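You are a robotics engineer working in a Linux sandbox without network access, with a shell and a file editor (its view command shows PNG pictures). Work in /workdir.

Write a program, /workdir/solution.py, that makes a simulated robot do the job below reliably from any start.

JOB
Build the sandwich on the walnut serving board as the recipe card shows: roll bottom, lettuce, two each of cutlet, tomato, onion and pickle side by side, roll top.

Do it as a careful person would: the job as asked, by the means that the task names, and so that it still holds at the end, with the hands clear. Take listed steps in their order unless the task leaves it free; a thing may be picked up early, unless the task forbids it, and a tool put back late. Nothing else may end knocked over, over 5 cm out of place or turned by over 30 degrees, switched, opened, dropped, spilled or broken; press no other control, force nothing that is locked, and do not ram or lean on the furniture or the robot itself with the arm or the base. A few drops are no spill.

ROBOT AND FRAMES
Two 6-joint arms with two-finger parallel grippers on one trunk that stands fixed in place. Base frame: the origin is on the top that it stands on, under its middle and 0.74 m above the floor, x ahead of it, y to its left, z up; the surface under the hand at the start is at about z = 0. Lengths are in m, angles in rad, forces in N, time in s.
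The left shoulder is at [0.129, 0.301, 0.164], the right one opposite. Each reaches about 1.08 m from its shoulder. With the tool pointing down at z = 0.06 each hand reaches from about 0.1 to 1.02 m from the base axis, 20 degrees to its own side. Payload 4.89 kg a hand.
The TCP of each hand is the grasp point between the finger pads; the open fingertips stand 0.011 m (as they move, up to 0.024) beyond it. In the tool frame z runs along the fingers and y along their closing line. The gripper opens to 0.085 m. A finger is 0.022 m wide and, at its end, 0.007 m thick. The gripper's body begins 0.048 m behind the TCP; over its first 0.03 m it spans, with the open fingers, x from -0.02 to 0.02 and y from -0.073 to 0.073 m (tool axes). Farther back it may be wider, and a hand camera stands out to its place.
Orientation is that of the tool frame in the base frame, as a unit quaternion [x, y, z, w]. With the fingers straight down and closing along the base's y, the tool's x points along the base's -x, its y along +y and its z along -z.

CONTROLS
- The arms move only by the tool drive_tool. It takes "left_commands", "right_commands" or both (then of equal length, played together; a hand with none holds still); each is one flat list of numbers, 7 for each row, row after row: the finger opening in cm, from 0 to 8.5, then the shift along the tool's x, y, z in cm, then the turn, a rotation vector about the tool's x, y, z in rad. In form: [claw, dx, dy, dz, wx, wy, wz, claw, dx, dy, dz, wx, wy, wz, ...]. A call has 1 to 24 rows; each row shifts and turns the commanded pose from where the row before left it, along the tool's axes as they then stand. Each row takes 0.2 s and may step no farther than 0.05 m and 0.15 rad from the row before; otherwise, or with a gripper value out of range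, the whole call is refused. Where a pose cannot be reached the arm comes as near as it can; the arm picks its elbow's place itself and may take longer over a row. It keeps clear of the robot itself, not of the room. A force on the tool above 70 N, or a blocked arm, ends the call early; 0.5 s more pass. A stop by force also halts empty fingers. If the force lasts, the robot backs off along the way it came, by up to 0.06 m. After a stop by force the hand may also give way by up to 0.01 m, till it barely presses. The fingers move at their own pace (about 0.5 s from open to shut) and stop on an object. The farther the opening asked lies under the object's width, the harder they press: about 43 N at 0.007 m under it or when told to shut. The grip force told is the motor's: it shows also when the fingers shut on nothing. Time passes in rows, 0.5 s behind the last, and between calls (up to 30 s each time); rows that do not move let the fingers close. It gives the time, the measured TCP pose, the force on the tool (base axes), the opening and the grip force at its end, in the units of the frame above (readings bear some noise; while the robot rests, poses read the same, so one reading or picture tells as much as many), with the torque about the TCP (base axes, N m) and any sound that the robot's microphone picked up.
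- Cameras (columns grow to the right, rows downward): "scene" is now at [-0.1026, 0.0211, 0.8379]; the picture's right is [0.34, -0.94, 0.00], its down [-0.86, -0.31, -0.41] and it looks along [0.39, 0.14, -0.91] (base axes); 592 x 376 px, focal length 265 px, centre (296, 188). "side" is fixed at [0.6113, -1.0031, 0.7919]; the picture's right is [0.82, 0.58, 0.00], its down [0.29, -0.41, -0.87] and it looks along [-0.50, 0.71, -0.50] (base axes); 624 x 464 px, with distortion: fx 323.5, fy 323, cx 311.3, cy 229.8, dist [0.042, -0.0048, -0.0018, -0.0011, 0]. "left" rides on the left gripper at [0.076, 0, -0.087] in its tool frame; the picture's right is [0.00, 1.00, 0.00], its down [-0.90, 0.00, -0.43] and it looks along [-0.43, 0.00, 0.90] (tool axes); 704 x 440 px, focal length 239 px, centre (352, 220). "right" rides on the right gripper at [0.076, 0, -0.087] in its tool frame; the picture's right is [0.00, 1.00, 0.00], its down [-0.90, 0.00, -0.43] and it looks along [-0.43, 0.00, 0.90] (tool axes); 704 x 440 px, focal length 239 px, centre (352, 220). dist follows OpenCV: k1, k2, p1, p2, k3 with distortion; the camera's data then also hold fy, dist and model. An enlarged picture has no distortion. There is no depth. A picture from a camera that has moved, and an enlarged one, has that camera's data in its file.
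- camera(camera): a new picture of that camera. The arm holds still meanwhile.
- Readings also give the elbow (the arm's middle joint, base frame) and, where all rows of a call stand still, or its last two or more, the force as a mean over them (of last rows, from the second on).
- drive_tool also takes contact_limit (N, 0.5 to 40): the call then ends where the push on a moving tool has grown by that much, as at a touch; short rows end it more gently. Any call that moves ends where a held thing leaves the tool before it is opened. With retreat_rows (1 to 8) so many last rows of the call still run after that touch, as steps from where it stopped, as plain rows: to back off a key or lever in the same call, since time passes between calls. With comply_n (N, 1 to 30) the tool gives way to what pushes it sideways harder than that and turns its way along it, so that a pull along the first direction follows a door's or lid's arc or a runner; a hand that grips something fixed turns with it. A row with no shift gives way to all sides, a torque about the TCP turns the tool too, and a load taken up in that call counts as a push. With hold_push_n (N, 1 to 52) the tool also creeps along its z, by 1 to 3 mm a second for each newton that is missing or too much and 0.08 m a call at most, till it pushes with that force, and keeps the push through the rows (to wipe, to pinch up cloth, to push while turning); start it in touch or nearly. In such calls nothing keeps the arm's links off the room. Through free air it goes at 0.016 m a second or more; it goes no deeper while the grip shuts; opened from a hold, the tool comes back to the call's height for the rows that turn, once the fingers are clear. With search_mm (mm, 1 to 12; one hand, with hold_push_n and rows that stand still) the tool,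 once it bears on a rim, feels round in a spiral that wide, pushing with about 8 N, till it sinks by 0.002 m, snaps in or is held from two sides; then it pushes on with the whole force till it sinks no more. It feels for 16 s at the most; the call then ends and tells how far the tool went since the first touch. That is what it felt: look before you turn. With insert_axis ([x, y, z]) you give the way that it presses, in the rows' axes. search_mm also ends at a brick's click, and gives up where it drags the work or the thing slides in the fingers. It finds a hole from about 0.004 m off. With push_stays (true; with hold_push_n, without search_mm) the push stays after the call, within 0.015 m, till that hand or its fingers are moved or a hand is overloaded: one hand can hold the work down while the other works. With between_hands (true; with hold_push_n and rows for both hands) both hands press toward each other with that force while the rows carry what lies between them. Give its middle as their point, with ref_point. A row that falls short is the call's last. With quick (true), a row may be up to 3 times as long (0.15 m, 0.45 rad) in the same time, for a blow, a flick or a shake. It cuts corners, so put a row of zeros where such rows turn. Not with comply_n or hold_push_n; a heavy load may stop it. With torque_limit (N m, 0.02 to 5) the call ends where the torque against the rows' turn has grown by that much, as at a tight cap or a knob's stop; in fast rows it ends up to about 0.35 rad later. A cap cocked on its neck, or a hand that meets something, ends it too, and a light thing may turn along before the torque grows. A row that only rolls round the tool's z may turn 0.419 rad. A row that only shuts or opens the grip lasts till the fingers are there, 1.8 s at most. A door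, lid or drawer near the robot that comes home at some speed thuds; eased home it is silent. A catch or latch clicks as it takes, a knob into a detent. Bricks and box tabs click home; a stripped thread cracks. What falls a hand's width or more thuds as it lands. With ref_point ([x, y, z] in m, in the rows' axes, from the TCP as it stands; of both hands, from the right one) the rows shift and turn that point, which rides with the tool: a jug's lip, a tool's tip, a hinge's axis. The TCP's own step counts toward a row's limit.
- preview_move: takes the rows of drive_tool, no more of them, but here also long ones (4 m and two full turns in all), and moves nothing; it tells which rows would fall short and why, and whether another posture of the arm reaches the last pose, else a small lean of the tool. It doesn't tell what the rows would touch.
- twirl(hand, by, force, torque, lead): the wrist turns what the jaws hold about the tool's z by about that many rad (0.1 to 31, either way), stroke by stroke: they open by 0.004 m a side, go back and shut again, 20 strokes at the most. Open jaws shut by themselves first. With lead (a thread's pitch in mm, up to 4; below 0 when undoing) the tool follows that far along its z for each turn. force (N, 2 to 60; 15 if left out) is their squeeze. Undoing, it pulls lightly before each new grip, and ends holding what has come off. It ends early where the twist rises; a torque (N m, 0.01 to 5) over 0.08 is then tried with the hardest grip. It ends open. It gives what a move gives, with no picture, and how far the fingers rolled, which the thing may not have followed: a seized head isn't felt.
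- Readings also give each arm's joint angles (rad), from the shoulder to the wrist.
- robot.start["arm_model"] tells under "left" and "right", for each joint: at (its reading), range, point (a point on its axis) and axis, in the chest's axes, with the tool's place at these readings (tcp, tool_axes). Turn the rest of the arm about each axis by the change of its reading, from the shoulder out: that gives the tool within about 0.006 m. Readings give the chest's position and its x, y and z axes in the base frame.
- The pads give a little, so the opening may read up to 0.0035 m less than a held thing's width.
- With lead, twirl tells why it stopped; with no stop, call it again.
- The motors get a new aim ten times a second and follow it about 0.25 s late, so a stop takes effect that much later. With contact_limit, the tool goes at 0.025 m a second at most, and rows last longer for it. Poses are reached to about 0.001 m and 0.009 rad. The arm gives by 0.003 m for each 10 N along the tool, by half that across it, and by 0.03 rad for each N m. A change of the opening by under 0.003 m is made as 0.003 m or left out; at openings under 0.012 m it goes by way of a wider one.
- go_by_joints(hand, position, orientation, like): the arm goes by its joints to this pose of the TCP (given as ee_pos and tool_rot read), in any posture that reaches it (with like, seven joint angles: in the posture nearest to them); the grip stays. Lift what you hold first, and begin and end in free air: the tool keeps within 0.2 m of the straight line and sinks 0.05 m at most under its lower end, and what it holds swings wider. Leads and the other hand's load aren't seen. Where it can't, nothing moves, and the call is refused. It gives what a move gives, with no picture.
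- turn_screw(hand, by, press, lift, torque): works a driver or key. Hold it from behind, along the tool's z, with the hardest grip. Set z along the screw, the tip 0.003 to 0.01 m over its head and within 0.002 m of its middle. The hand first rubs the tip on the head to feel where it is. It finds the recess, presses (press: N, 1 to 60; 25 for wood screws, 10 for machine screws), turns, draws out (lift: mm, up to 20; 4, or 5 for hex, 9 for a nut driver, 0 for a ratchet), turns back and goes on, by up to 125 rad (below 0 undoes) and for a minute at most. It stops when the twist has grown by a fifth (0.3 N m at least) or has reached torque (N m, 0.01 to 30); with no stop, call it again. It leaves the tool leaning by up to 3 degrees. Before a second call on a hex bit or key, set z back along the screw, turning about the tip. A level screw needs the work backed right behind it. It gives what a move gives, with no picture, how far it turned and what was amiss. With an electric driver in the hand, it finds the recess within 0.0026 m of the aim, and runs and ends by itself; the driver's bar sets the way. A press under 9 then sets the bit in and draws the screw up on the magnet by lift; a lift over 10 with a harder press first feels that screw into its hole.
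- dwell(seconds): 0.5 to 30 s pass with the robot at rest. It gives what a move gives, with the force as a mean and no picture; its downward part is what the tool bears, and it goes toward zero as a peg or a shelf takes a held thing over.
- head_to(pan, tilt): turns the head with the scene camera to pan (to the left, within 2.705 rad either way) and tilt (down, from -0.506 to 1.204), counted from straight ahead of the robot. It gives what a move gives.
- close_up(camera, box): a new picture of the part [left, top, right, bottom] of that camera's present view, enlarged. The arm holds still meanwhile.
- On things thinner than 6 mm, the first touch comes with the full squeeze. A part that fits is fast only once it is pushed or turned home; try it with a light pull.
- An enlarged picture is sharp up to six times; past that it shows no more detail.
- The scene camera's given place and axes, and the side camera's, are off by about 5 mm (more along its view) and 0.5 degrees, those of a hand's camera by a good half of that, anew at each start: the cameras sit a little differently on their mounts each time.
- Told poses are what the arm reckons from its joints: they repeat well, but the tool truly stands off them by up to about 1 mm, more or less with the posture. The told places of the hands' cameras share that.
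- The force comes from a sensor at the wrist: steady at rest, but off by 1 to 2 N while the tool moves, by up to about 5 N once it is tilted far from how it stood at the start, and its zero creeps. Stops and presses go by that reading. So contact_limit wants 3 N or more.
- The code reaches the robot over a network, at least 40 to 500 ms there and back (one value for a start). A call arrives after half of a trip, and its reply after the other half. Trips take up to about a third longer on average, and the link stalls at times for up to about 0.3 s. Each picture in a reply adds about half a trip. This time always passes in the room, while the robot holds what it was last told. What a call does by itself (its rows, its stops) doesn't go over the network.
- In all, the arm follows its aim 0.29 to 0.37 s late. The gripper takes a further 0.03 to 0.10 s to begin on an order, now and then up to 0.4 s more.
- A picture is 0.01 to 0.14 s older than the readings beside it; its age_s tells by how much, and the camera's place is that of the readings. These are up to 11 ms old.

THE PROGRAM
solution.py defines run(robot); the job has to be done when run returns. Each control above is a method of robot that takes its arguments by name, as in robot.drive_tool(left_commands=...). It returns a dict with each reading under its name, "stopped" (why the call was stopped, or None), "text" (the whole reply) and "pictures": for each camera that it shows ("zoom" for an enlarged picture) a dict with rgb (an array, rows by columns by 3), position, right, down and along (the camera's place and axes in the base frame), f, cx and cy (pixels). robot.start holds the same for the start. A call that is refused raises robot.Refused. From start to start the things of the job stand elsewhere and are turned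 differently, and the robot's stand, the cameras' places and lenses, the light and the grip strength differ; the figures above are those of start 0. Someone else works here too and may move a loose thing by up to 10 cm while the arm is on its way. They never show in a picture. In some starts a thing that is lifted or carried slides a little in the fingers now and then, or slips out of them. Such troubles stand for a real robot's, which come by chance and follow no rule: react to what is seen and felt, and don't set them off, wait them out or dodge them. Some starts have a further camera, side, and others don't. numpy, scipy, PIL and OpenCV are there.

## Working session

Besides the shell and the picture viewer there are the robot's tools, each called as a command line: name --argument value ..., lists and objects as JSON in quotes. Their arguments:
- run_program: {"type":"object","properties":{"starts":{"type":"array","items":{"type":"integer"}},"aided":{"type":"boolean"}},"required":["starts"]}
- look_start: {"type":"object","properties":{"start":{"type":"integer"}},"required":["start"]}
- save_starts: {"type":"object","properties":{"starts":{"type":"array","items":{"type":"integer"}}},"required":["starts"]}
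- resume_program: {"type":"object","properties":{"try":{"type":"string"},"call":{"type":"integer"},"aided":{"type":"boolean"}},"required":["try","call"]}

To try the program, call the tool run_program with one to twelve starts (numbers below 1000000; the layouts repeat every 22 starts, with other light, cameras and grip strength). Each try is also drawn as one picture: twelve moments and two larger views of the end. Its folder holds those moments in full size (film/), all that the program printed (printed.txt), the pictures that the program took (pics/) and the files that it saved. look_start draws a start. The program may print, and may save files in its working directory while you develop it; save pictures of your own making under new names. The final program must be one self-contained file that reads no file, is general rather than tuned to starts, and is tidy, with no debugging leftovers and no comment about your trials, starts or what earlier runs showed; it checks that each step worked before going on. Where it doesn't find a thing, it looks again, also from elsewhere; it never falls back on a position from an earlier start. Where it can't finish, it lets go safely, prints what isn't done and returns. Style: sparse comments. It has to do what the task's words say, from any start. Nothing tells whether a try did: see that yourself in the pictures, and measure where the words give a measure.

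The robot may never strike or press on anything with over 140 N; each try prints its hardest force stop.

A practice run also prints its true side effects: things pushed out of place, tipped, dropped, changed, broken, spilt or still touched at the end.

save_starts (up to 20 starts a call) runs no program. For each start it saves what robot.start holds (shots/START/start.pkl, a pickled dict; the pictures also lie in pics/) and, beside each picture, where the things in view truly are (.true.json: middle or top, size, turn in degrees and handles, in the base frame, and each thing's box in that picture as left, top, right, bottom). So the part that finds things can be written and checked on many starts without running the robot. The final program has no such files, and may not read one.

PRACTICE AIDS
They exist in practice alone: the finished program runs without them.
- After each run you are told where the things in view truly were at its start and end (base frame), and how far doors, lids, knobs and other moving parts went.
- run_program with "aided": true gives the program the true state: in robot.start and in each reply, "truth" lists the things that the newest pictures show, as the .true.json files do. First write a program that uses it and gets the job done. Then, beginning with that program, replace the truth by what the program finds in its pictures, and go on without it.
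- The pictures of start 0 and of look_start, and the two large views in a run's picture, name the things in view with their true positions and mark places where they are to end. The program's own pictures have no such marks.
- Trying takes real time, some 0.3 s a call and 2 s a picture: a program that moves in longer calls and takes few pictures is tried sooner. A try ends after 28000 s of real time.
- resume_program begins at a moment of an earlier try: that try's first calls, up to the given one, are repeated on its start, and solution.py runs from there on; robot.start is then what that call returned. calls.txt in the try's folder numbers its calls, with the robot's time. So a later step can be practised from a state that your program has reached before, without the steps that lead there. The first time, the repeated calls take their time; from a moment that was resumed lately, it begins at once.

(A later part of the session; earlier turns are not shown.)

```bash
cd /workdir; wc -l src/*; cat src/a_head.py src/b_kinds.py src/c_view.py; ls runs
```

```text
  134 src/a_head.py
   51 src/b_kinds.py
   14 src/b_palette.py
  114 src/c_view.py
  245 src/c_vision.py
  145 src/d_arm.py
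   43 src/e_grasp.py
  485 src/f_cook.py
 1231 total
"""Builds the cutlet sandwich of the recipe card on the walnut serving board."""
from dataclasses import dataclass, replace
from functools import cached_property
from itertools import chain, product

import cv2
import numpy as np
from scipy import ndimage
from scipy.optimize import least_squares
from scipy.spatial import ConvexHull
from scipy.spatial.transform import Rotation

UP = np.array([0.0, 0.0, 1.0])
DOWN = np.diag([-1.0, 1.0, -1.0])
FULL_OPENING = 0.085
FINGER_HALF_WIDTH = 0.011
FINGER_THICKNESS = 0.007
PAD_THICKNESS = 0.002
WRIST_OFFSET = 0.134
WRIST_TO_TCP = 0.242


class Trouble(Exception):
    """A step did not work out."""


def turn(vector):
    return Rotation.from_rotvec(vector).as_matrix()


def turn_of(matrix):
    return Rotation.from_matrix(matrix).as_rotvec()


def yawed(angle):
    return turn(UP * angle)


def wrap(angle, period=2 * np.pi):
    return (angle + period / 2) % period - period / 2


def lean_of(normal):
    """The shortest turn that takes the vertical to this direction."""
    axis = np.cross(UP, normal)
    size = np.linalg.norm(axis)
    return axis * (np.arctan2(size, normal[2]) / size if size > 1e-9 else 0.0)


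def apart(a, b):
    """Level distance of two points."""
    return np.linalg.norm(np.asarray(a)[:2] - np.asarray(b)[:2])


def box(xs, ys, zs):
    return np.array([[x, y, z] for x in xs for y in ys for z in zs], float)


def fingertip(opening):
    """How far the fingertips stand beyond the TCP."""
    return np.sqrt(0.05715 ** 2 - (0.0376 - (FULL_OPENING - opening) / 2) ** 2) - 0.0325


def tip_corners(opening):
    ys = [side * (opening / 2 + out) for side in (-1, 1) for out in (0, FINGER_THICKNESS)]
    return box((-FINGER_HALF_WIDTH, FINGER_HALF_WIDTH), ys, [fingertip(opening)])


def hand_parts(opening):
    """Corner points of the gripper's convex parts in the tool frame."""
    def slab(half_x, ys, z):
        return box((-half_x, half_x), ys, [z])

    tip, gap = fingertip(opening), opening / 2
    finger = [slab(0.011, (gap, gap + 0.008), tip), slab(0.011, (gap, gap + 0.016), tip - 0.012),
              slab(0.012, (gap, gap + 0.020), tip - 0.040)]
    links = [slab(0.020, (gap + 0.002, gap + 0.028), tip - 0.044), slab(0.020, (0.006, 0.066), -0.080)]
    palm = [slab(0.032, (-0.040, 0.040), -0.059), slab(0.036, (-0.040, 0.040), -0.085)]
    return [np.vstack(part) * [1, side, 1] for part in (finger, links) for side in (1, -1)] + [np.vstack(palm)]


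def hand_bulk(opening):
    """Points on the hand behind its fingers: knuckles, body, camera and wrist."""
    knuckle = opening / 2 + 0.026
    return np.vstack([box((-0.02, 0.02), (-knuckle, knuckle), [fingertip(opening) - 0.042]),
                      box((-0.02, 0.02), (-0.073, -0.035, 0, 0.035, 0.073), (-0.048, -0.078)),
                      box((0.05, 0.10), (-0.025, 0.025), (-0.078, -0.12)),
                      box((-0.04, 0.04), (-0.04, 0.04), (-0.12, -0.18, -0.24))])


@dataclass(frozen=True, eq=False)
class Pose:
    p: np.ndarray
    R: np.ndarray

    def __matmul__(self, other):
        return Pose(self.p + self.R @ other.p, self.R @ other.R)

    def inverse(self):
        return Pose(-self.R.T @ self.p, self.R.T)

    def apply(self, points):
        return np.asarray(points) @ self.R.T + self.p

    def shifted(self, by):
        return Pose(self.p + by, self.R)

    def at_height(self, z):
        return Pose(np.array([self.p[0], self.p[1], z]), self.R)

    def is_near(self, other, distance, angle):
        return np.linalg.norm(self.p - other.p) < distance and np.linalg.norm(turn_of(self.R.T @ other.R)) < angle

    @property
    def yaw(self):
        return np.arctan2(self.R[1, 0], self.R[0, 0])

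    @property
    def tilt(self):
        return np.arccos(min(1.0, abs(self.R[2, 2])))


def level(x, y, z, yaw=0.0):
    return Pose(np.array([x, y, z], float), yawed(yaw))


def leaning(roll, pitch):
    return Pose(np.zeros(3), turn([roll, pitch, 0.0]))


def hand_down(x, y, z, yaw=0.0):
    return Pose(np.array([x, y, z], float), yawed(yaw) @ DOWN)


@dataclass(frozen=True, eq=False)
class Kind:
    """Size, shape, look and handling of one sort of thing. Its x is its long axis, its origin its middle."""
    name: str
    length: float
    width: float
    height: float
    squareness: float       # exponent of the superellipse that is its outline
    profile: tuple          # (share of the height from the middle, inset) of that outline
    looks: dict             # how much each colour of the palette speaks for it
    squeeze: float = 0.0    # how far under its width the fingers close
    hold: float = 0.0       # the least grip force that counts as a hold
    tips: float = 0.0025    # height of the gripping fingertips over its underside
    play: float = 0.005     # how far from its place it may lie
    sag: float = 0.0        # how far its ends hang down when it is held by its middle

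    @property
    def is_round(self):
        return self.length == self.width

    def outline(self, inset=0.0, count=48):
        angle = np.linspace(0, 2 * np.pi, count, endpoint=False)
        rim = np.column_stack([np.cos(angle), np.sin(angle)])
        rim /= np.linalg.norm(rim, self.squareness, axis=1, keepdims=True)
        return rim * [self.length / 2 - inset, self.width / 2 - inset]

    @cached_property
    def surface(self):
        rings = [(self.outline(inset), share * self.height) for share, inset in self.profile]
        return np.vstack([np.column_stack([ring, np.full(len(ring), z)]) for ring, z in rings])


SLAB = ((-0.5, 0.0), (0.5, 0.0))
BOARD = Kind("serving board", 0.250, 0.130, 0.016, 40, ((-0.45, 0.0), (0.4, 0.0)), {"walnut": 1, "crust": 0.5})
ROLL_BOTTOM = Kind("roll bottom", 0.180, 0.058, 0.020, 2.8, ((-0.5, 0.006), (-0.1, 0.0), (0.45, 0.0)),
                   {"crumb": 1, "white": 0.6, "crust": 0.4}, squeeze=0.011, hold=1.4, play=0.012, sag=0.015)
LETTUCE = Kind("lettuce leaf", 0.145, 0.073, 0.0015, 2.6, ((0.0, 0.0),),
               {"lettuce": 1, "pickle": 0.3}, squeeze=0.014, tips=-0.009, play=0.009, sag=0.015)
CUTLET = Kind("cutlet", 0.085, 0.055, 0.016, 2.5, ((-0.5, 0.005), (-0.2, 0.0), (0.2, 0.0), (0.5, 0.005)),
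              {"cutlet": 1, "crust": 0.3}, squeeze=0.0036, hold=1.8, play=0.006)
TOMATO = Kind("tomato slice", 0.052, 0.052, 0.009, 2, SLAB, {"tomato": 1}, squeeze=0.006, hold=1.2)
ONION = Kind("onion slice", 0.048, 0.048, 0.009, 2, SLAB, {"onion": 1}, squeeze=0.0035, hold=1.2)
PICKLE = Kind("pickle chip", 0.036, 0.036, 0.009, 2, SLAB, {"pickle": 1}, squeeze=0.0045, hold=1.2)
ROLL_TOP = Kind("roll top", 0.180, 0.058, 0.026, 2.8, ((-0.5, 0.0), (-0.1, 0.001), (0.25, 0.007), (0.5, 0.020)),
                {"crust": 1, "crumb": 0.5, "cutlet": 0.5}, squeeze=0.012, hold=1.4, play=0.007, sag=0.010)
FOODS = (ROLL_BOTTOM, ROLL_TOP, LETTUCE, CUTLET, TOMATO, ONION, PICKLE)

SINGLE, PAIR = (0.0,), (-0.0445, 0.0445)
RECIPE = ((ROLL_BOTTOM, SINGLE), (LETTUCE, SINGLE), (CUTLET, PAIR), (TOMATO, PAIR), (ONION, PAIR), (PICKLE, PAIR),
          (ROLL_TOP, SINGLE))

TABLE_COLOUR = np.array([99.0, 114.0, 103.0], np.float32)


def sample(image, pixels, outside=np.nan):
    flat = pixels.reshape(-1, 2)
    return ndimage.map_coordinates(image, flat.T[::-1], float, order=1, cval=outside).reshape(pixels.shape[:-1])


def tints(rgb):
    """Warmth, greenness and brightness of colours."""
    r, g, b = np.moveaxis(np.log(np.asarray(rgb, np.float32) + 12), -1, 0)
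    return np.stack([r - b, g - (r + b) / 2, (r + g + b) / 3], axis=-1)


def table_gain(rgb):
    """The factors that bring the table's green to its standard colour, or None where it doesn't show."""
    pixels = cv2.blur(rgb, (3, 3))[::3, ::3].reshape(-1, 3)
    tint = tints(pixels)[:, :2]
    middle = tints(TABLE_COLOUR)[:2]
    for spread in ((0.2, 0.05), (0.15, 0.04), (0.12, 0.03)):
        near = np.linalg.norm((tint - middle) / spread, axis=1) < 1
        if near.sum() < 500:
            return None
        middle = np.median(tint[near], axis=0)
    return (TABLE_COLOUR / np.median(pixels[near], axis=0)).astype(np.float32)


def told_place(picture):
    axes = np.column_stack([picture["right"], picture["down"], picture["along"]])
    return Pose(np.array(picture["position"]), Rotation.from_matrix(axes).as_matrix())


class View:
    """A hand camera's picture. seat: the camera's told place on the tool; mount: how far it sits off that."""

    def __init__(self, picture, seat, mount, opening, gain):
        self.tool = told_place(picture) @ seat.inverse()
        self.camera = told_place(picture) @ Pose(mount, np.eye(3))
        self.opening = opening
        self.f = picture["f"]
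        self.centre = np.array([picture["cx"], picture["cy"]]) - 0.5
        self.rgb = cv2.GaussianBlur(picture["rgb"].astype(np.float32), (0, 0), 0.7) * gain
        self.grey = self.rgb.mean(axis=2)
        self.hidden = self.covered(self.tool.apply(part) for part in hand_parts(opening))

    @cached_property
    def colours(self):
        """How well each pixel matches each colour of the palette."""
        tint = np.moveaxis(tints(self.rgb) / TINT_SPREAD, -1, 0).copy()
        likeness = {name: sum((1 + ((tint - swatch[:, None, None]) ** 2).sum(axis=0) / 8) ** -6
                              for swatch in tints(swatches) / TINT_SPREAD) for name, swatches in PALETTE.items()}
        total = sum(likeness.values())
        return {name: value / total for name, value in likeness.items()}

    def pixels(self, local):
        return self.f * local[..., :2] / np.maximum(local[..., 2:], 1e-3) + self.centre

    def project(self, points):
        return self.pixels(self.camera.inverse().apply(points))

    def scale(self, point):
        """Pixels for each metre at this point."""
        return self.f / max(self.camera.inverse().apply(point)[2], 0.02)

    def covered(self, bodies):
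        """The pixels that convex bodies cover, each given by its points."""
        mask = np.zeros(self.grey.shape, np.uint8)
        for body in bodies:
            local = self.camera.inverse().apply(body)
            if local[:, 2].max() > 0.01:
                cv2.fillConvexPoly(mask, cv2.convexHull(np.clip(self.pixels(local), -2e4, 2e4).astype(np.int32)), 1)
        return ndimage.binary_dilation(mask, iterations=2)

    def share(self, looks, gain=1.0, without=()):
        image = sum(min(1.0, gain * weight) * self.colours[name] for name, weight in looks.items())
        return np.where(self.hidden | self.covered(without), np.nan, image)


def mount_error(view):
    """How far the camera sits off the view's place for it, from the edges of the dark finger pads."""
    tip = fingertip(view.opening)
    points, outward = [], []
    for y in (-view.opening / 2, view.opening / 2):
        for z in np.linspace(tip - 0.030, tip - 0.006, 12):
            points += [[-FINGER_HALF_WIDTH, y, z], [FINGER_HALF_WIDTH, y + np.sign(y) * PAD_THICKNESS, z]]
            outward += [[-1, 0, 0], [1, 0, 0]]
        for x in np.linspace(-0.006, 0.006, 10):
            points.append([x, y, tip])
            outward.append([0, 0, 1])
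    tool = view.camera.inverse() @ view.tool
    local = tool.apply(points)

    def drift(direction):
        return view.pixels(local + 1e-3 * np.array(direction) @ tool.R.T) - view.pixels(local)

    normal = drift(np.cross(outward, [0, 1, 0]))[:, ::-1] * [1, -1]
    normal *= (np.sign((drift(outward) * normal).sum(axis=1)) / np.linalg.norm(normal, axis=1))[:, None]
    grey = view.grey
    pad = np.percentile(grey[-60:], 25)
    best = np.zeros(3)
    for step, reach, gap in ((0.0015, 11, 2.5), (0.0005, 4, 1.2), (0.00015, 4, 0.8)):
        shifts = best + step * (np.indices([2 * reach + 1] * 3).reshape(3, -1).T - reach)
        edge = view.pixels(local - shifts[:, None])
        outer, inner = sample(grey, edge + gap * normal, pad), sample(grey, edge - gap * normal, pad)
        if gap > 2:
            score = np.clip((outer - inner) / (inner + 5), -0.3, 0.6) - 0.2 * np.clip(inner / pad - 1.5, 0, 2)
        else:
            edge = view.pixels(local - best)
            contrast = sample(grey, edge + 3 * normal, pad) - sample(grey, edge - 3 * normal, pad)
            score = (outer - inner) / np.maximum(contrast, 15)
        best = shifts[score.mean(axis=1).argmax()]
    return best


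003_start0
004_start0
005_start0
006_start0
007_start8
008_start22
008_start24
008_start25
008_start28
008_start39
008_start41
009_start0
009_start8
010_start13
010_start14
010_start17
010_start19
010_start2
010_start20
010_start3
010_start4
010_start6
011_start0
011_start13
012_start1
012_start10
012_start11
012_start12
012_start15
012_start19
012_start2
012_start20
012_start4
012_start5
012_start7
012_start9
013_start42
013_start5
013_start64
013_start86
014_start5
014_start64
014_start86
```

```bash
cd /workdir; cat src/c_vision.py
```

```text
@dataclass(frozen=True, eq=False)
class Piece:
    kind: Kind
    pose: Pose
    score: float = 0.0

    def covers(self, point, margin=0.0):
        local = self.pose.inverse().apply(point)[..., :2] / (np.array([self.kind.length, self.kind.width]) / 2 + margin)
        return np.linalg.norm(local, self.kind.squareness, axis=-1) < 1

    @property
    def points(self):
        return self.pose.apply(self.kind.surface)

    def miss(self, other):
        """How far its middle or its ends lie from the other's."""
        swing = 0.0 if self.kind.is_round else wrap(self.pose.yaw - other.pose.yaw, np.pi) * self.kind.length / 2
        x, y, _ = other.pose.inverse().apply(self.pose.p)
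        return np.hypot(x, abs(y) + 0.7 * abs(swing))


class Card:
    """The recipe card: a wedge whose foot is the y axis of its pose and that leans back along x."""
    HALF_WIDTH, HEIGHT, DEPTH, LEAN = 0.21, 0.265, 0.193, 0.53

    def __init__(self, pose):
        self.pose = pose
        self.points = pose.apply([[x, y, z] for y in (-self.HALF_WIDTH - 0.015, self.HALF_WIDTH + 0.015) for x, z in (
            (0, 0), (self.DEPTH, 0), (self.DEPTH, self.HEIGHT + 0.01), (self.LEAN * self.HEIGHT, self.HEIGHT + 0.01))])

    def gap(self, points):
        x, y, z = self.pose.inverse().apply(points).T
        face = (self.LEAN * z - x) / np.hypot(1, self.LEAN)
        return np.max([face, np.abs(y) - self.HALF_WIDTH - 0.01, z - self.HEIGHT - 0.01], axis=0).min()


class Plan:
    """A grid on a level plane, to see pictures as from straight above."""

    def __init__(self, low, high, cell):
        self.cell = cell
        self.xy = np.stack(np.meshgrid(*(np.arange(a, b, cell) for a, b in zip(low, high)), indexing="ij"), axis=-1)

    @classmethod
    def round_about(cls, point, radius):
        return cls(point[:2] - radius, point[:2] + radius, radius / 55)

    def at(self, z):
        return np.dstack([self.xy, np.full(self.xy.shape[:2], z)])

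    def stencil(self, radius):
        steps = np.arange(-np.ceil(radius / self.cell), np.ceil(radius / self.cell) + 1) * self.cell
        return np.stack(np.meshgrid(steps, steps, [0.0], indexing="ij"), axis=-1)[:, :, 0]


def stencil_mean(drawing, stencil, least_seen):
    """The drawing's mean under the stencil at each place; what is unseen beyond a share counts as 0."""
    weights = (stencil / stencil.sum()).astype(np.float32)
    total, seen = (cv2.filter2D(image.astype(np.float32), -1, weights, borderType=cv2.BORDER_CONSTANT)
                   for image in (np.nan_to_num(drawing), np.isfinite(drawing)))
    return total / np.maximum(seen, least_seen)


TABLE = Plan((-0.12, -0.82), (0.76, 0.88), 0.004)
SUPPORTS = {"table": 0.0, "white": 0.006, "walnut": BOARD.height}


def find_card(views):
    """The card's foot is a straight edge of its width with the table before and beside it."""
    def fused(looks):
        drawings = np.array([sample(view.share(looks), view.project(TABLE.at(0.0))) for view in views])
        seen = np.isfinite(drawings).sum(axis=0)
        return np.where(seen > 0, np.nansum(drawings, axis=0) / np.maximum(seen, 1), np.nan)

    paper, green = fused({"white": 1, "other": 0.8}), fused({"table": 1})
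    stencil = TABLE.stencil(Card.HALF_WIDTH + 0.04)
    best, card = 1.5, None
    for yaw in np.radians(np.arange(-40, 40.1, 1.0)):
        x, y, _ = np.moveaxis(stencil @ yawed(yaw), -1, 0)
        along, behind, before = np.abs(y) < Card.HALF_WIDTH, (x > 0) & (x < 0.016), (x < 0) & (x > -0.016)
        beside = behind & ~along & (np.abs(y) < Card.HALF_WIDTH + 0.03)
        score = (stencil_mean(paper, along & behind, 0.8) + stencil_mean(green, along & before, 0.8)
                 + 0.3 * stencil_mean(green, beside, 0.5))
        at = np.unravel_index(score.argmax(), score.shape)
        if score[at] > best:
            best, card = score[at], Card(level(*TABLE.xy[at], 0.0, yaw))
    return card


def spot(view, kind, z, plan, without=()):
    """Rough places at this height where the picture shows this kind's colour and shape, the best first."""
    places = plan.at(z)
    drawing = sample(view.share(kind.looks, without=without), view.project(places))
    stencil = plan.stencil(np.hypot(kind.length, kind.width) / 2 + 0.02)
    yaws = np.linspace(0, np.pi, 1 if kind.is_round else 24, endpoint=False)
    scores = []
    for yaw in yaws:
        shape = Piece(kind, level(0, 0, 0, yaw))
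        ring = shape.covers(stencil, 0.016) & ~shape.covers(stencil, 0.005)
        inside = stencil_mean(drawing, shape.covers(stencil, -0.002), 0.4 if kind is BOARD else 0.85)
        scores.append(inside - stencil_mean(drawing, ring, 0.3))
    score, turned = np.max(scores, axis=0), np.argmax(scores, axis=0)
    found = []
    while score.max() > 0.4 and len(found) < 4:
        at = np.unravel_index(score.argmax(), score.shape)
        found.append(Piece(kind, level(*places[at], yaws[turned[at]]), score[at]))
        score[found[-1].covers(places, 0.4 * kind.width)] = 0
    return found


def spot_near(view, guess, without=()):
    """The place nearest to the guess where the picture shows such a piece, or None."""
    plan = Plan.round_about(guess.pose.p, guess.kind.length / 2 + 0.06)
    return min(spot(view, guess.kind, guess.pose.p[2], plan, without), default=None,
               key=lambda piece: apart(piece.pose.p, guess.pose.p))


def is_its_colour(piece, view):
    """Whether the piece looks more like its kind than like any other food of a similar size."""
    def likeness(kind):
        shares = view.share(kind.looks)[view.covered([piece.points])]
        return np.nansum(shares) / max(np.isfinite(shares).sum(), 1)

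    rivals = [kind for kind in FOODS if kind is not piece.kind and 0.75 < kind.length / piece.kind.length < 1.35]
    return likeness(piece.kind) > max([0.3] + [likeness(kind) for kind in rivals])


def outline_edges(view, image, piece, reach):
    """Points of the piece's outline, their pixels and normals, and how many pixels out its edge is seen."""
    surface = piece.kind.surface
    pixels = view.project(piece.points)
    ring = ConvexHull(pixels).vertices
    ring = np.append(ring, ring[0])
    sides = np.diff(pixels[ring], axis=0)
    marks = np.concatenate([[0], np.cumsum(np.linalg.norm(np.diff(surface[ring], axis=0), axis=1))])
    at = (np.arange(96) + 0.5) / 96 * marks[-1]
    points = np.column_stack([np.interp(at, marks, column) for column in surface[ring].T])
    normals = sides[np.searchsorted(marks, at) - 1][:, ::-1] * [1, -1]
    normals /= np.linalg.norm(normals, axis=1, keepdims=True)
    middle = view.project(piece.pose.apply(points))
    reach = max(3.0, reach * view.scale(piece.pose.p))
    steps = np.arange(-reach - 3, reach + 3.01, 0.25)
    profile = sample(image, middle[:, None] + steps[:, None] * normals[:, None])
    kernel = -np.arange(-12, 13) * np.exp(-np.arange(-12, 13) ** 2 / 60)
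    drop = np.nan_to_num(ndimage.correlate1d(profile, kernel / kernel[:12].sum(), axis=1)[:, 12:-12])
    visible = np.isfinite(profile[:, np.abs(steps) <= 3]).all(axis=1)
    steps = steps[12:-12]
    best = (drop * (1 - 0.4 * (steps / reach) ** 2)).argmax(axis=1)
    offsets = np.where(drop[np.arange(len(best)), best] > 0.25, steps[best], np.nan)
    return points[visible], middle[visible], normals[visible], offsets[visible]


def nudge(pose, by):
    return pose @ Pose(np.array(by[:3], float), turn(by[3:6]))


def fit_outline(piece, views, freedom, without=(), reaches=(0.012, 0.006, 0.003, 0.002)):
    """Fits the piece's outline to the pictures. freedom: how far it may shift and turn in its own axes."""
    images = [view.share(piece.kind.looks, 2.0, without) for view in views]
    start, freedom, change = piece.pose, np.append(freedom, 0.001), np.zeros(7)

    def misses(change):
        pose = nudge(start, change * freedom)
        return change[6] * freedom[6] + np.concatenate([
            (((view.project(pose.apply(points)) - middle) * normals).sum(axis=1) - offsets) / view.scale(start.p)
            for view, (points, middle, normals, offsets) in zip(views, edges)])

    def cost(change):
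        miss = np.nan_to_num(misses(change)) / (reach / 4)
        return np.append(np.sign(miss) * np.sqrt(np.log1p(miss ** 2)), 0.7 * change)

    for reach in reaches:
        edges = [outline_edges(view, image, piece, reach) for view, image in zip(views, images)]
        change = least_squares(cost, change, max_nfev=15).x
        piece = replace(piece, pose=nudge(start, change * freedom))
    miss = np.abs(misses(change))
    return replace(piece, score=(miss < 0.002).sum() / max(len(miss), 20 * len(views)))


def fit_face(piece, views):
    """Height and tilt of the piece's top face, from where its pattern lies in two pictures."""
    kind = piece.kind
    half = np.array([kind.length, kind.width]) / 2
    face = Plan(-half, half, kind.width / 70).at(kind.height / 2)
    inside = Piece(kind, level(0, 0, 0)).covers(face, -0.0025 - kind.profile[-1][1])
    across = np.cross(views[1].camera.p - views[0].camera.p, UP)
    across /= np.linalg.norm(across)
    top = Pose(UP * kind.height / 2, np.eye(3))
    flat = level(*(piece.pose @ top).p, piece.pose.yaw)

    def moved(change):
        return nudge(flat, [0, 0, change[0] * 0.001, change[1] * 0.03, change[2] * 0.03, 0]) @ top.inverse()

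    def pattern(view, points):
        grey = np.log(sample(view.grey, view.project(points), 0.0) + 5) * inside
        fine, coarse = (cv2.GaussianBlur(grey, (0, 0), size)[inside] / cv2.GaussianBlur(inside * 1.0, (0, 0), size)[inside]
                        for size in (blur, 3 * blur))
        detail = np.tanh((fine - coarse) / max(np.std(fine - coarse), 1e-6))
        return detail / max(np.linalg.norm(detail), 1e-6)

    def difference(change):
        points, slip = moved(change).apply(face), across * change[3] * 0.0002
        return np.append(pattern(views[0], points + slip) - pattern(views[1], points - slip), 0.01 * change)

    def mismatch(change):
        return np.sum(difference(change) ** 2)

    slopes = range(-12, 13, 6)
    changes = [np.array([z, a, b, 0.0]) for z, a, b in product((-3, 0, 3), slopes, slopes)]
    for blur, count in ((2.0, 5), (0.8, 3)):
        changes = [least_squares(difference, change, max_nfev=12).x for change in sorted(changes, key=mismatch)[:count]]
    best = min(changes, key=mismatch)
    return replace(piece, pose=moved(best)) if mismatch(best) < 0.55 else piece


def triangulate(views, points):
    """The point nearest to the lines from each camera through its point."""
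    rays = [(point - view.camera.p) / np.linalg.norm(point - view.camera.p) for view, point in zip(views, points)]
    across = [np.eye(3) - np.outer(ray, ray) for ray in rays]
    return np.linalg.solve(sum(across), sum(matrix @ view.camera.p for matrix, view in zip(across, views)))


def settled(piece, views):
    """The piece without the small tilts and heights that only come from measuring."""
    kind, pose = piece.kind, piece.pose
    flat = pose.tilt < 0.1 or kind is LETTUCE
    for colour, z in SUPPORTS.items():
        ring = level(*pose.p[:2], z, pose.yaw).apply(np.pad(kind.outline(-0.008), ((0, 0), (0, 1))))
        shares = np.concatenate([sample(view.share({colour: 1}, without=[piece.points]), view.project(ring)) for view in views])
        share = (shares > 0.5).sum() / max(np.isfinite(shares).sum(), 1)
        over = pose.p[2] - kind.height / 2 - z
        if z == 0 and (kind is BOARD or over < 0.002) or abs(over) < 0.0025 * (flat and share > 0.15) + 0.005 * (share > 0.93):
            return replace(piece, pose=level(*pose.p[:2], z + kind.height / 2, pose.yaw))
    return replace(piece, pose=level(*pose.p, pose.yaw)) if flat else piece


def measure(found, views, without=()):
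    """The exact pose of a piece that was spotted in two pictures, or None if they don't agree."""
    kind, spin = found[0].kind, 0.0 if found[0].kind.is_round else 0.3
    piece = Piece(kind, Pose(triangulate(views, [piece.pose.p for piece in found]), found[0].pose.R))
    piece = fit_outline(piece, views, [0.02, 0.02, 0.02, 0.3, 0.3, spin], without)
    if piece.score < 0.5 or not -0.005 < piece.pose.p[2] < 0.12 or not any(is_its_colour(piece, view) for view in views):
        return None
    piece = settled(piece if kind in (BOARD, LETTUCE) else fit_face(piece, views), views)
    return fit_outline(piece, views, [0.003, 0.003, 0, 0, 0, 0.1 * spin], without, reaches=(0.003, 0.002))
```

```bash
cd /workdir; cat src/d_arm.py src/e_grasp.py
```

```text
class Arm:
    """One arm with its gripper and its camera."""

    def __init__(self, robot, side):
        self.robot, self.side = robot, side
        self.sign = 1 if side == "left" else -1
        self.base = np.array(robot.start["arm_model"][side]["point"][0][:2])
        self.opening = FULL_OPENING
        self.read(robot.start)
        self.seat = self.pose.inverse() @ told_place(robot.start["pictures"][side])
        self.mount_errors = []
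        self.gain = np.ones(3, np.float32)
        self.load = self.taken_at = None
        self.trail = [self.pose]

    def read(self, reply):
        side = self.side
        self.pose = Pose(np.array(reply[side + "_ee_pos"]), Rotation.from_quat(reply[side + "_tool_rot"]).as_matrix())
        self.width = reply[side + "_gripper_width"]
        self.grip_force = reply[side + "_grasp_force"]

    def look(self, focus=None):
        """A picture, enlarged round the piece in focus if that is small."""
        picture = self.robot.camera(camera=self.side)["pictures"][self.side]
        gain = table_gain(picture["rgb"])
        self.gain = self.gain if gain is None else gain
        if self.opening == FULL_OPENING and len(self.mount_errors) < 9:
            self.mount_errors.append(mount_error(View(picture, self.seat, np.zeros(3), self.width, self.gain)))
        setting = (self.seat, np.median(self.mount_errors, axis=0), self.width, self.gain)
        view = View(picture, *setting)
        if focus is None:
            return view
        size = np.array(view.grey.shape[::-1])
        half = size / size[1] * (focus.kind.length / 2 + 0.045) * view.scale(focus.pose.p)
        if half[1] > 0.35 * size[1]:
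            return view
        middle = np.clip(view.project(focus.pose.p), half, size - half)
        reply = self.robot.close_up(camera=self.side, box=[float(edge) for edge in (*(middle - half), *(middle + half))])
        return View(reply["pictures"]["zoom"], *setting)

    def wrist_place(self, pose):
        return (pose.p - WRIST_TO_TCP * pose.R[:, 2])[:2] - self.base

    def attitude(self, pose):
        """The hand's yaw, unwound to lie within half a turn of the arm's heading, and its lean in that frame."""
        dx, dy = self.wrist_place(pose)
        heading = np.arctan2(dy, dx) + self.sign * np.arcsin(min(1.0, WRIST_OFFSET / np.hypot(dx, dy)))
        lean = lean_of(-pose.R[:, 2])
        yaw = heading + wrap(Pose(pose.p, turn(-lean) @ pose.R @ DOWN).yaw - heading)
        return yaw, yawed(-yaw) @ lean, yaw - heading

    def strain(self, pose):
        """How awkward the pose is for the arm; infinite where it is surely out of reach."""
        radius, twist = np.linalg.norm(self.wrist_place(pose)), abs(self.attitude(pose)[2])
        if not 0.23 < radius < 0.93 or twist > 2.85:
            return np.inf
        return 0.1 * twist + 15 * max(0.0, 0.28 - radius) + 8 * max(0.0, radius - 0.86)

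    def sweep(self, start, end, floor):
        """Poses from start to end that take the wrist round the front of the arm's base, no lower than floor(xy)."""
        (yaw0, lean0, _), (yaw1, lean1, _) = self.attitude(start), self.attitude(end)
        keep_out = 0.31 if apart(start.p, end.p) > 0.12 or abs(yaw1 - yaw0) > 0.3 else 0.0
        x, y = np.linspace(*(xy * max(1.0, keep_out / np.linalg.norm(xy)) for xy in map(self.wrist_place, (start, end))), 60).T
        x = np.where(np.abs(y) < keep_out, np.maximum(x, np.sqrt(np.abs(keep_out ** 2 - y ** 2))), x)
        marks = np.concatenate([[0], np.cumsum(np.hypot(np.diff(x), np.diff(y)))])
        poses = [start.at_height(max(start.p[2], floor(start.p[:2])))]
        for s in np.linspace(0, 1, 1 + int(np.clip(max(marks[-1] / 0.06, abs(yaw1 - yaw0) / 0.5), 1, 6))):
            R = yawed((1 - s) * yaw0 + s * yaw1) @ turn((1 - s) * lean0 + s * lean1) @ DOWN
            xy = self.base + [np.interp(s * marks[-1], marks, values) for values in (x, y)] + WRIST_TO_TCP * R[:2, 2]
            poses.append(Pose(np.array([*xy, max((1 - s) * start.p[2] + s * end.p[2], floor(xy))]), R))
        poses += [end.at_height(max(end.p[2], floor(end.p[:2]))), end]
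        return [b for a, b in zip([start] + poses, poses) if b is end or not a.is_near(b, 1e-4, 1e-3)]

    def commands(self, poses):
        rows, last = [], self.pose
        for pose in poses:
            step = last.inverse() @ pose
            rows += [self.opening * 100, *(step.p * 100), *turn_of(step.R)]
            last = pose
        return {self.side + "_commands": [float(value) for value in rows]}

    def reaches(self, poses):
        try:
            reply = self.robot.preview_move(**self.commands(poses))
        except self.robot.Refused:
            return False
        return "fall short" not in reply["text"]

    def rows(self, poses, speed):
        """The way through the poses in even steps, eased in and out."""
        poses = [self.pose] + list(poses)
        steps = [a.inverse() @ b for a, b in zip(poses, poses[1:])]
        costs = [max(np.linalg.norm(s.p) / (0.2 * speed), np.linalg.norm(turn_of(s.R)) / 0.13, 1e-6) for s in steps]
        marks = np.concatenate([[0], np.cumsum(costs)])
        pace = np.ones(int(np.ceil(marks[-1])) + 1)
        pace[[0, -1]] = 0.5
        rows = []
        for mark in np.cumsum(pace) / pace.sum() * marks[-1]:
            i = min(np.searchsorted(marks, mark), len(steps)) - 1
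            s = (mark - marks[i]) / costs[i]
            rows.append(poses[i] @ Pose(steps[i].p * s, turn(turn_of(steps[i].R) * s)))
        return rows

    def follow(self, poses, speed=0.2, **options):
        """Drives through the poses. Returns why it stopped early, or None."""
        rows, lags = self.rows(poses, speed) + [poses[-1]], 0
        while rows:
            size = int(np.ceil(len(rows) / np.ceil(len(rows) / 24)))
            reply = self.robot.drive_tool(**self.commands(rows[:size]), **options)
            self.read(reply)
            if reply["stopped"]:
                return reply["stopped"]
            if self.pose.is_near(rows[size - 1], 0.004, 0.02):
                rows = rows[size:]
                continue
            lags += 1
            if lags > 2:
                return "the arm fell short"
            passed = int(np.argmin([np.linalg.norm(row.p - self.pose.p) + 0.1 * np.linalg.norm(row.R - self.pose.R)
                                    for row in rows[:size]]))
            rows = self.rows(rows[passed:], speed)
        self.trail += poses
        return None

    def feel_down(self, goal):
        """Creeps to the goal. Returns how far from it something was touched, or None."""
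        if self.follow([goal], 0.008, contact_limit=3.0):
            return np.linalg.norm(self.pose.p - goal.p)
        return None

    def set_opening(self, opening):
        self.opening = min(opening, FULL_OPENING)
        self.read(self.robot.drive_tool(**self.commands([self.pose])))

    def grip(self, kind):
        """Closes on a piece, and anew a little farther each time, till it is held lightly."""
        for more in np.linspace(0, 1, 4):
            if more:
                self.set_opening(kind.width + 0.004)
            self.set_opening(kind.width - kind.squeeze * (1 + more))
            if self.grip_force >= kind.hold:
                return
        raise Trouble(f"the fingers didn't get hold of the {kind.name}")


PITCHES = np.radians([0, 8, -8, 16, -16, 24, -24, 32, -32])
COLOUR_HEIGHTS = {"white": 0.006, "other": 0.013, "walnut": 0.016, "crumb": 0.020, "crust": 0.026, "cutlet": 0.029,
                  "lettuce": 0.020, "tomato": 0.015, "onion": 0.015, "pickle": 0.015}


@dataclass(frozen=True, eq=False)
class Grasp:
    pose: Pose
    opening: float
    cost: float


def clutter(frame, half_width, opening, views):
    """The share of the room for the open fingers, beside a piece's underside, that higher things seem to take up."""
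    out = np.linspace(half_width + 0.004, opening / 2 + FINGER_THICKNESS + 0.006, 6)
    shares = []
    for side in (-1, 1):
        points = frame.apply(box(np.linspace(-0.014, 0.014, 8), side * out, [0.004]))
        higher = {name: 1.0 for name, height in COLOUR_HEIGHTS.items() if height > points[:, 2].mean() - 0.0015}
        shares.append(min(sum(sample(view.colours[name], view.project(points), 0.0).mean() for name in higher) for view in views))
    return max(shares)


def grasps(piece, views):
    """Ways to take the piece across its width, with the hand pitched or not."""
    kind = piece.kind
    closed = kind.width - kind.squeeze
    for spin in np.linspace(0, 2 * np.pi, 24 if kind.is_round else 2, endpoint=False):
        frame = piece.pose @ level(0, 0, -kind.height / 2, spin)
        openings = [min(kind.width + spare, FULL_OPENING) for spare in (0.016, 0.009)]
        crowding, opening = min((4 * clutter(frame, kind.width / 2, opening, views) + extra, opening)
                                for opening, extra in zip(openings, (0.0, 0.5)))
        for pitch in PITCHES:
            slope, depth = max(np.tan(abs(pitch)), 1e-6), 0.35 * kind.height
            pad_middle = (min(depth / slope, 2 * FINGER_HALF_WIDTH / np.cos(pitch) - depth * slope) - depth * slope) / 2
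            tip = [-np.sign(pitch) * (FINGER_HALF_WIDTH * np.cos(pitch) - pad_middle), 0,
                   kind.tips + FINGER_HALF_WIDTH * abs(np.sin(pitch))]
            pose = frame @ Pose(np.array(tip), turn([0, pitch, 0]) @ DOWN) @ level(0, 0, -fingertip(closed))
            lowest = pose.apply(np.vstack([tip_corners(opening), tip_corners(closed)]))[:, 2].min()
            lift = max(0.0, 0.001 - lowest) / frame.R[2, 2]
            yield Grasp(pose.shifted(frame.R[:, 2] * lift), opening, crowding + 150 * lift + 3 * abs(pitch))
```

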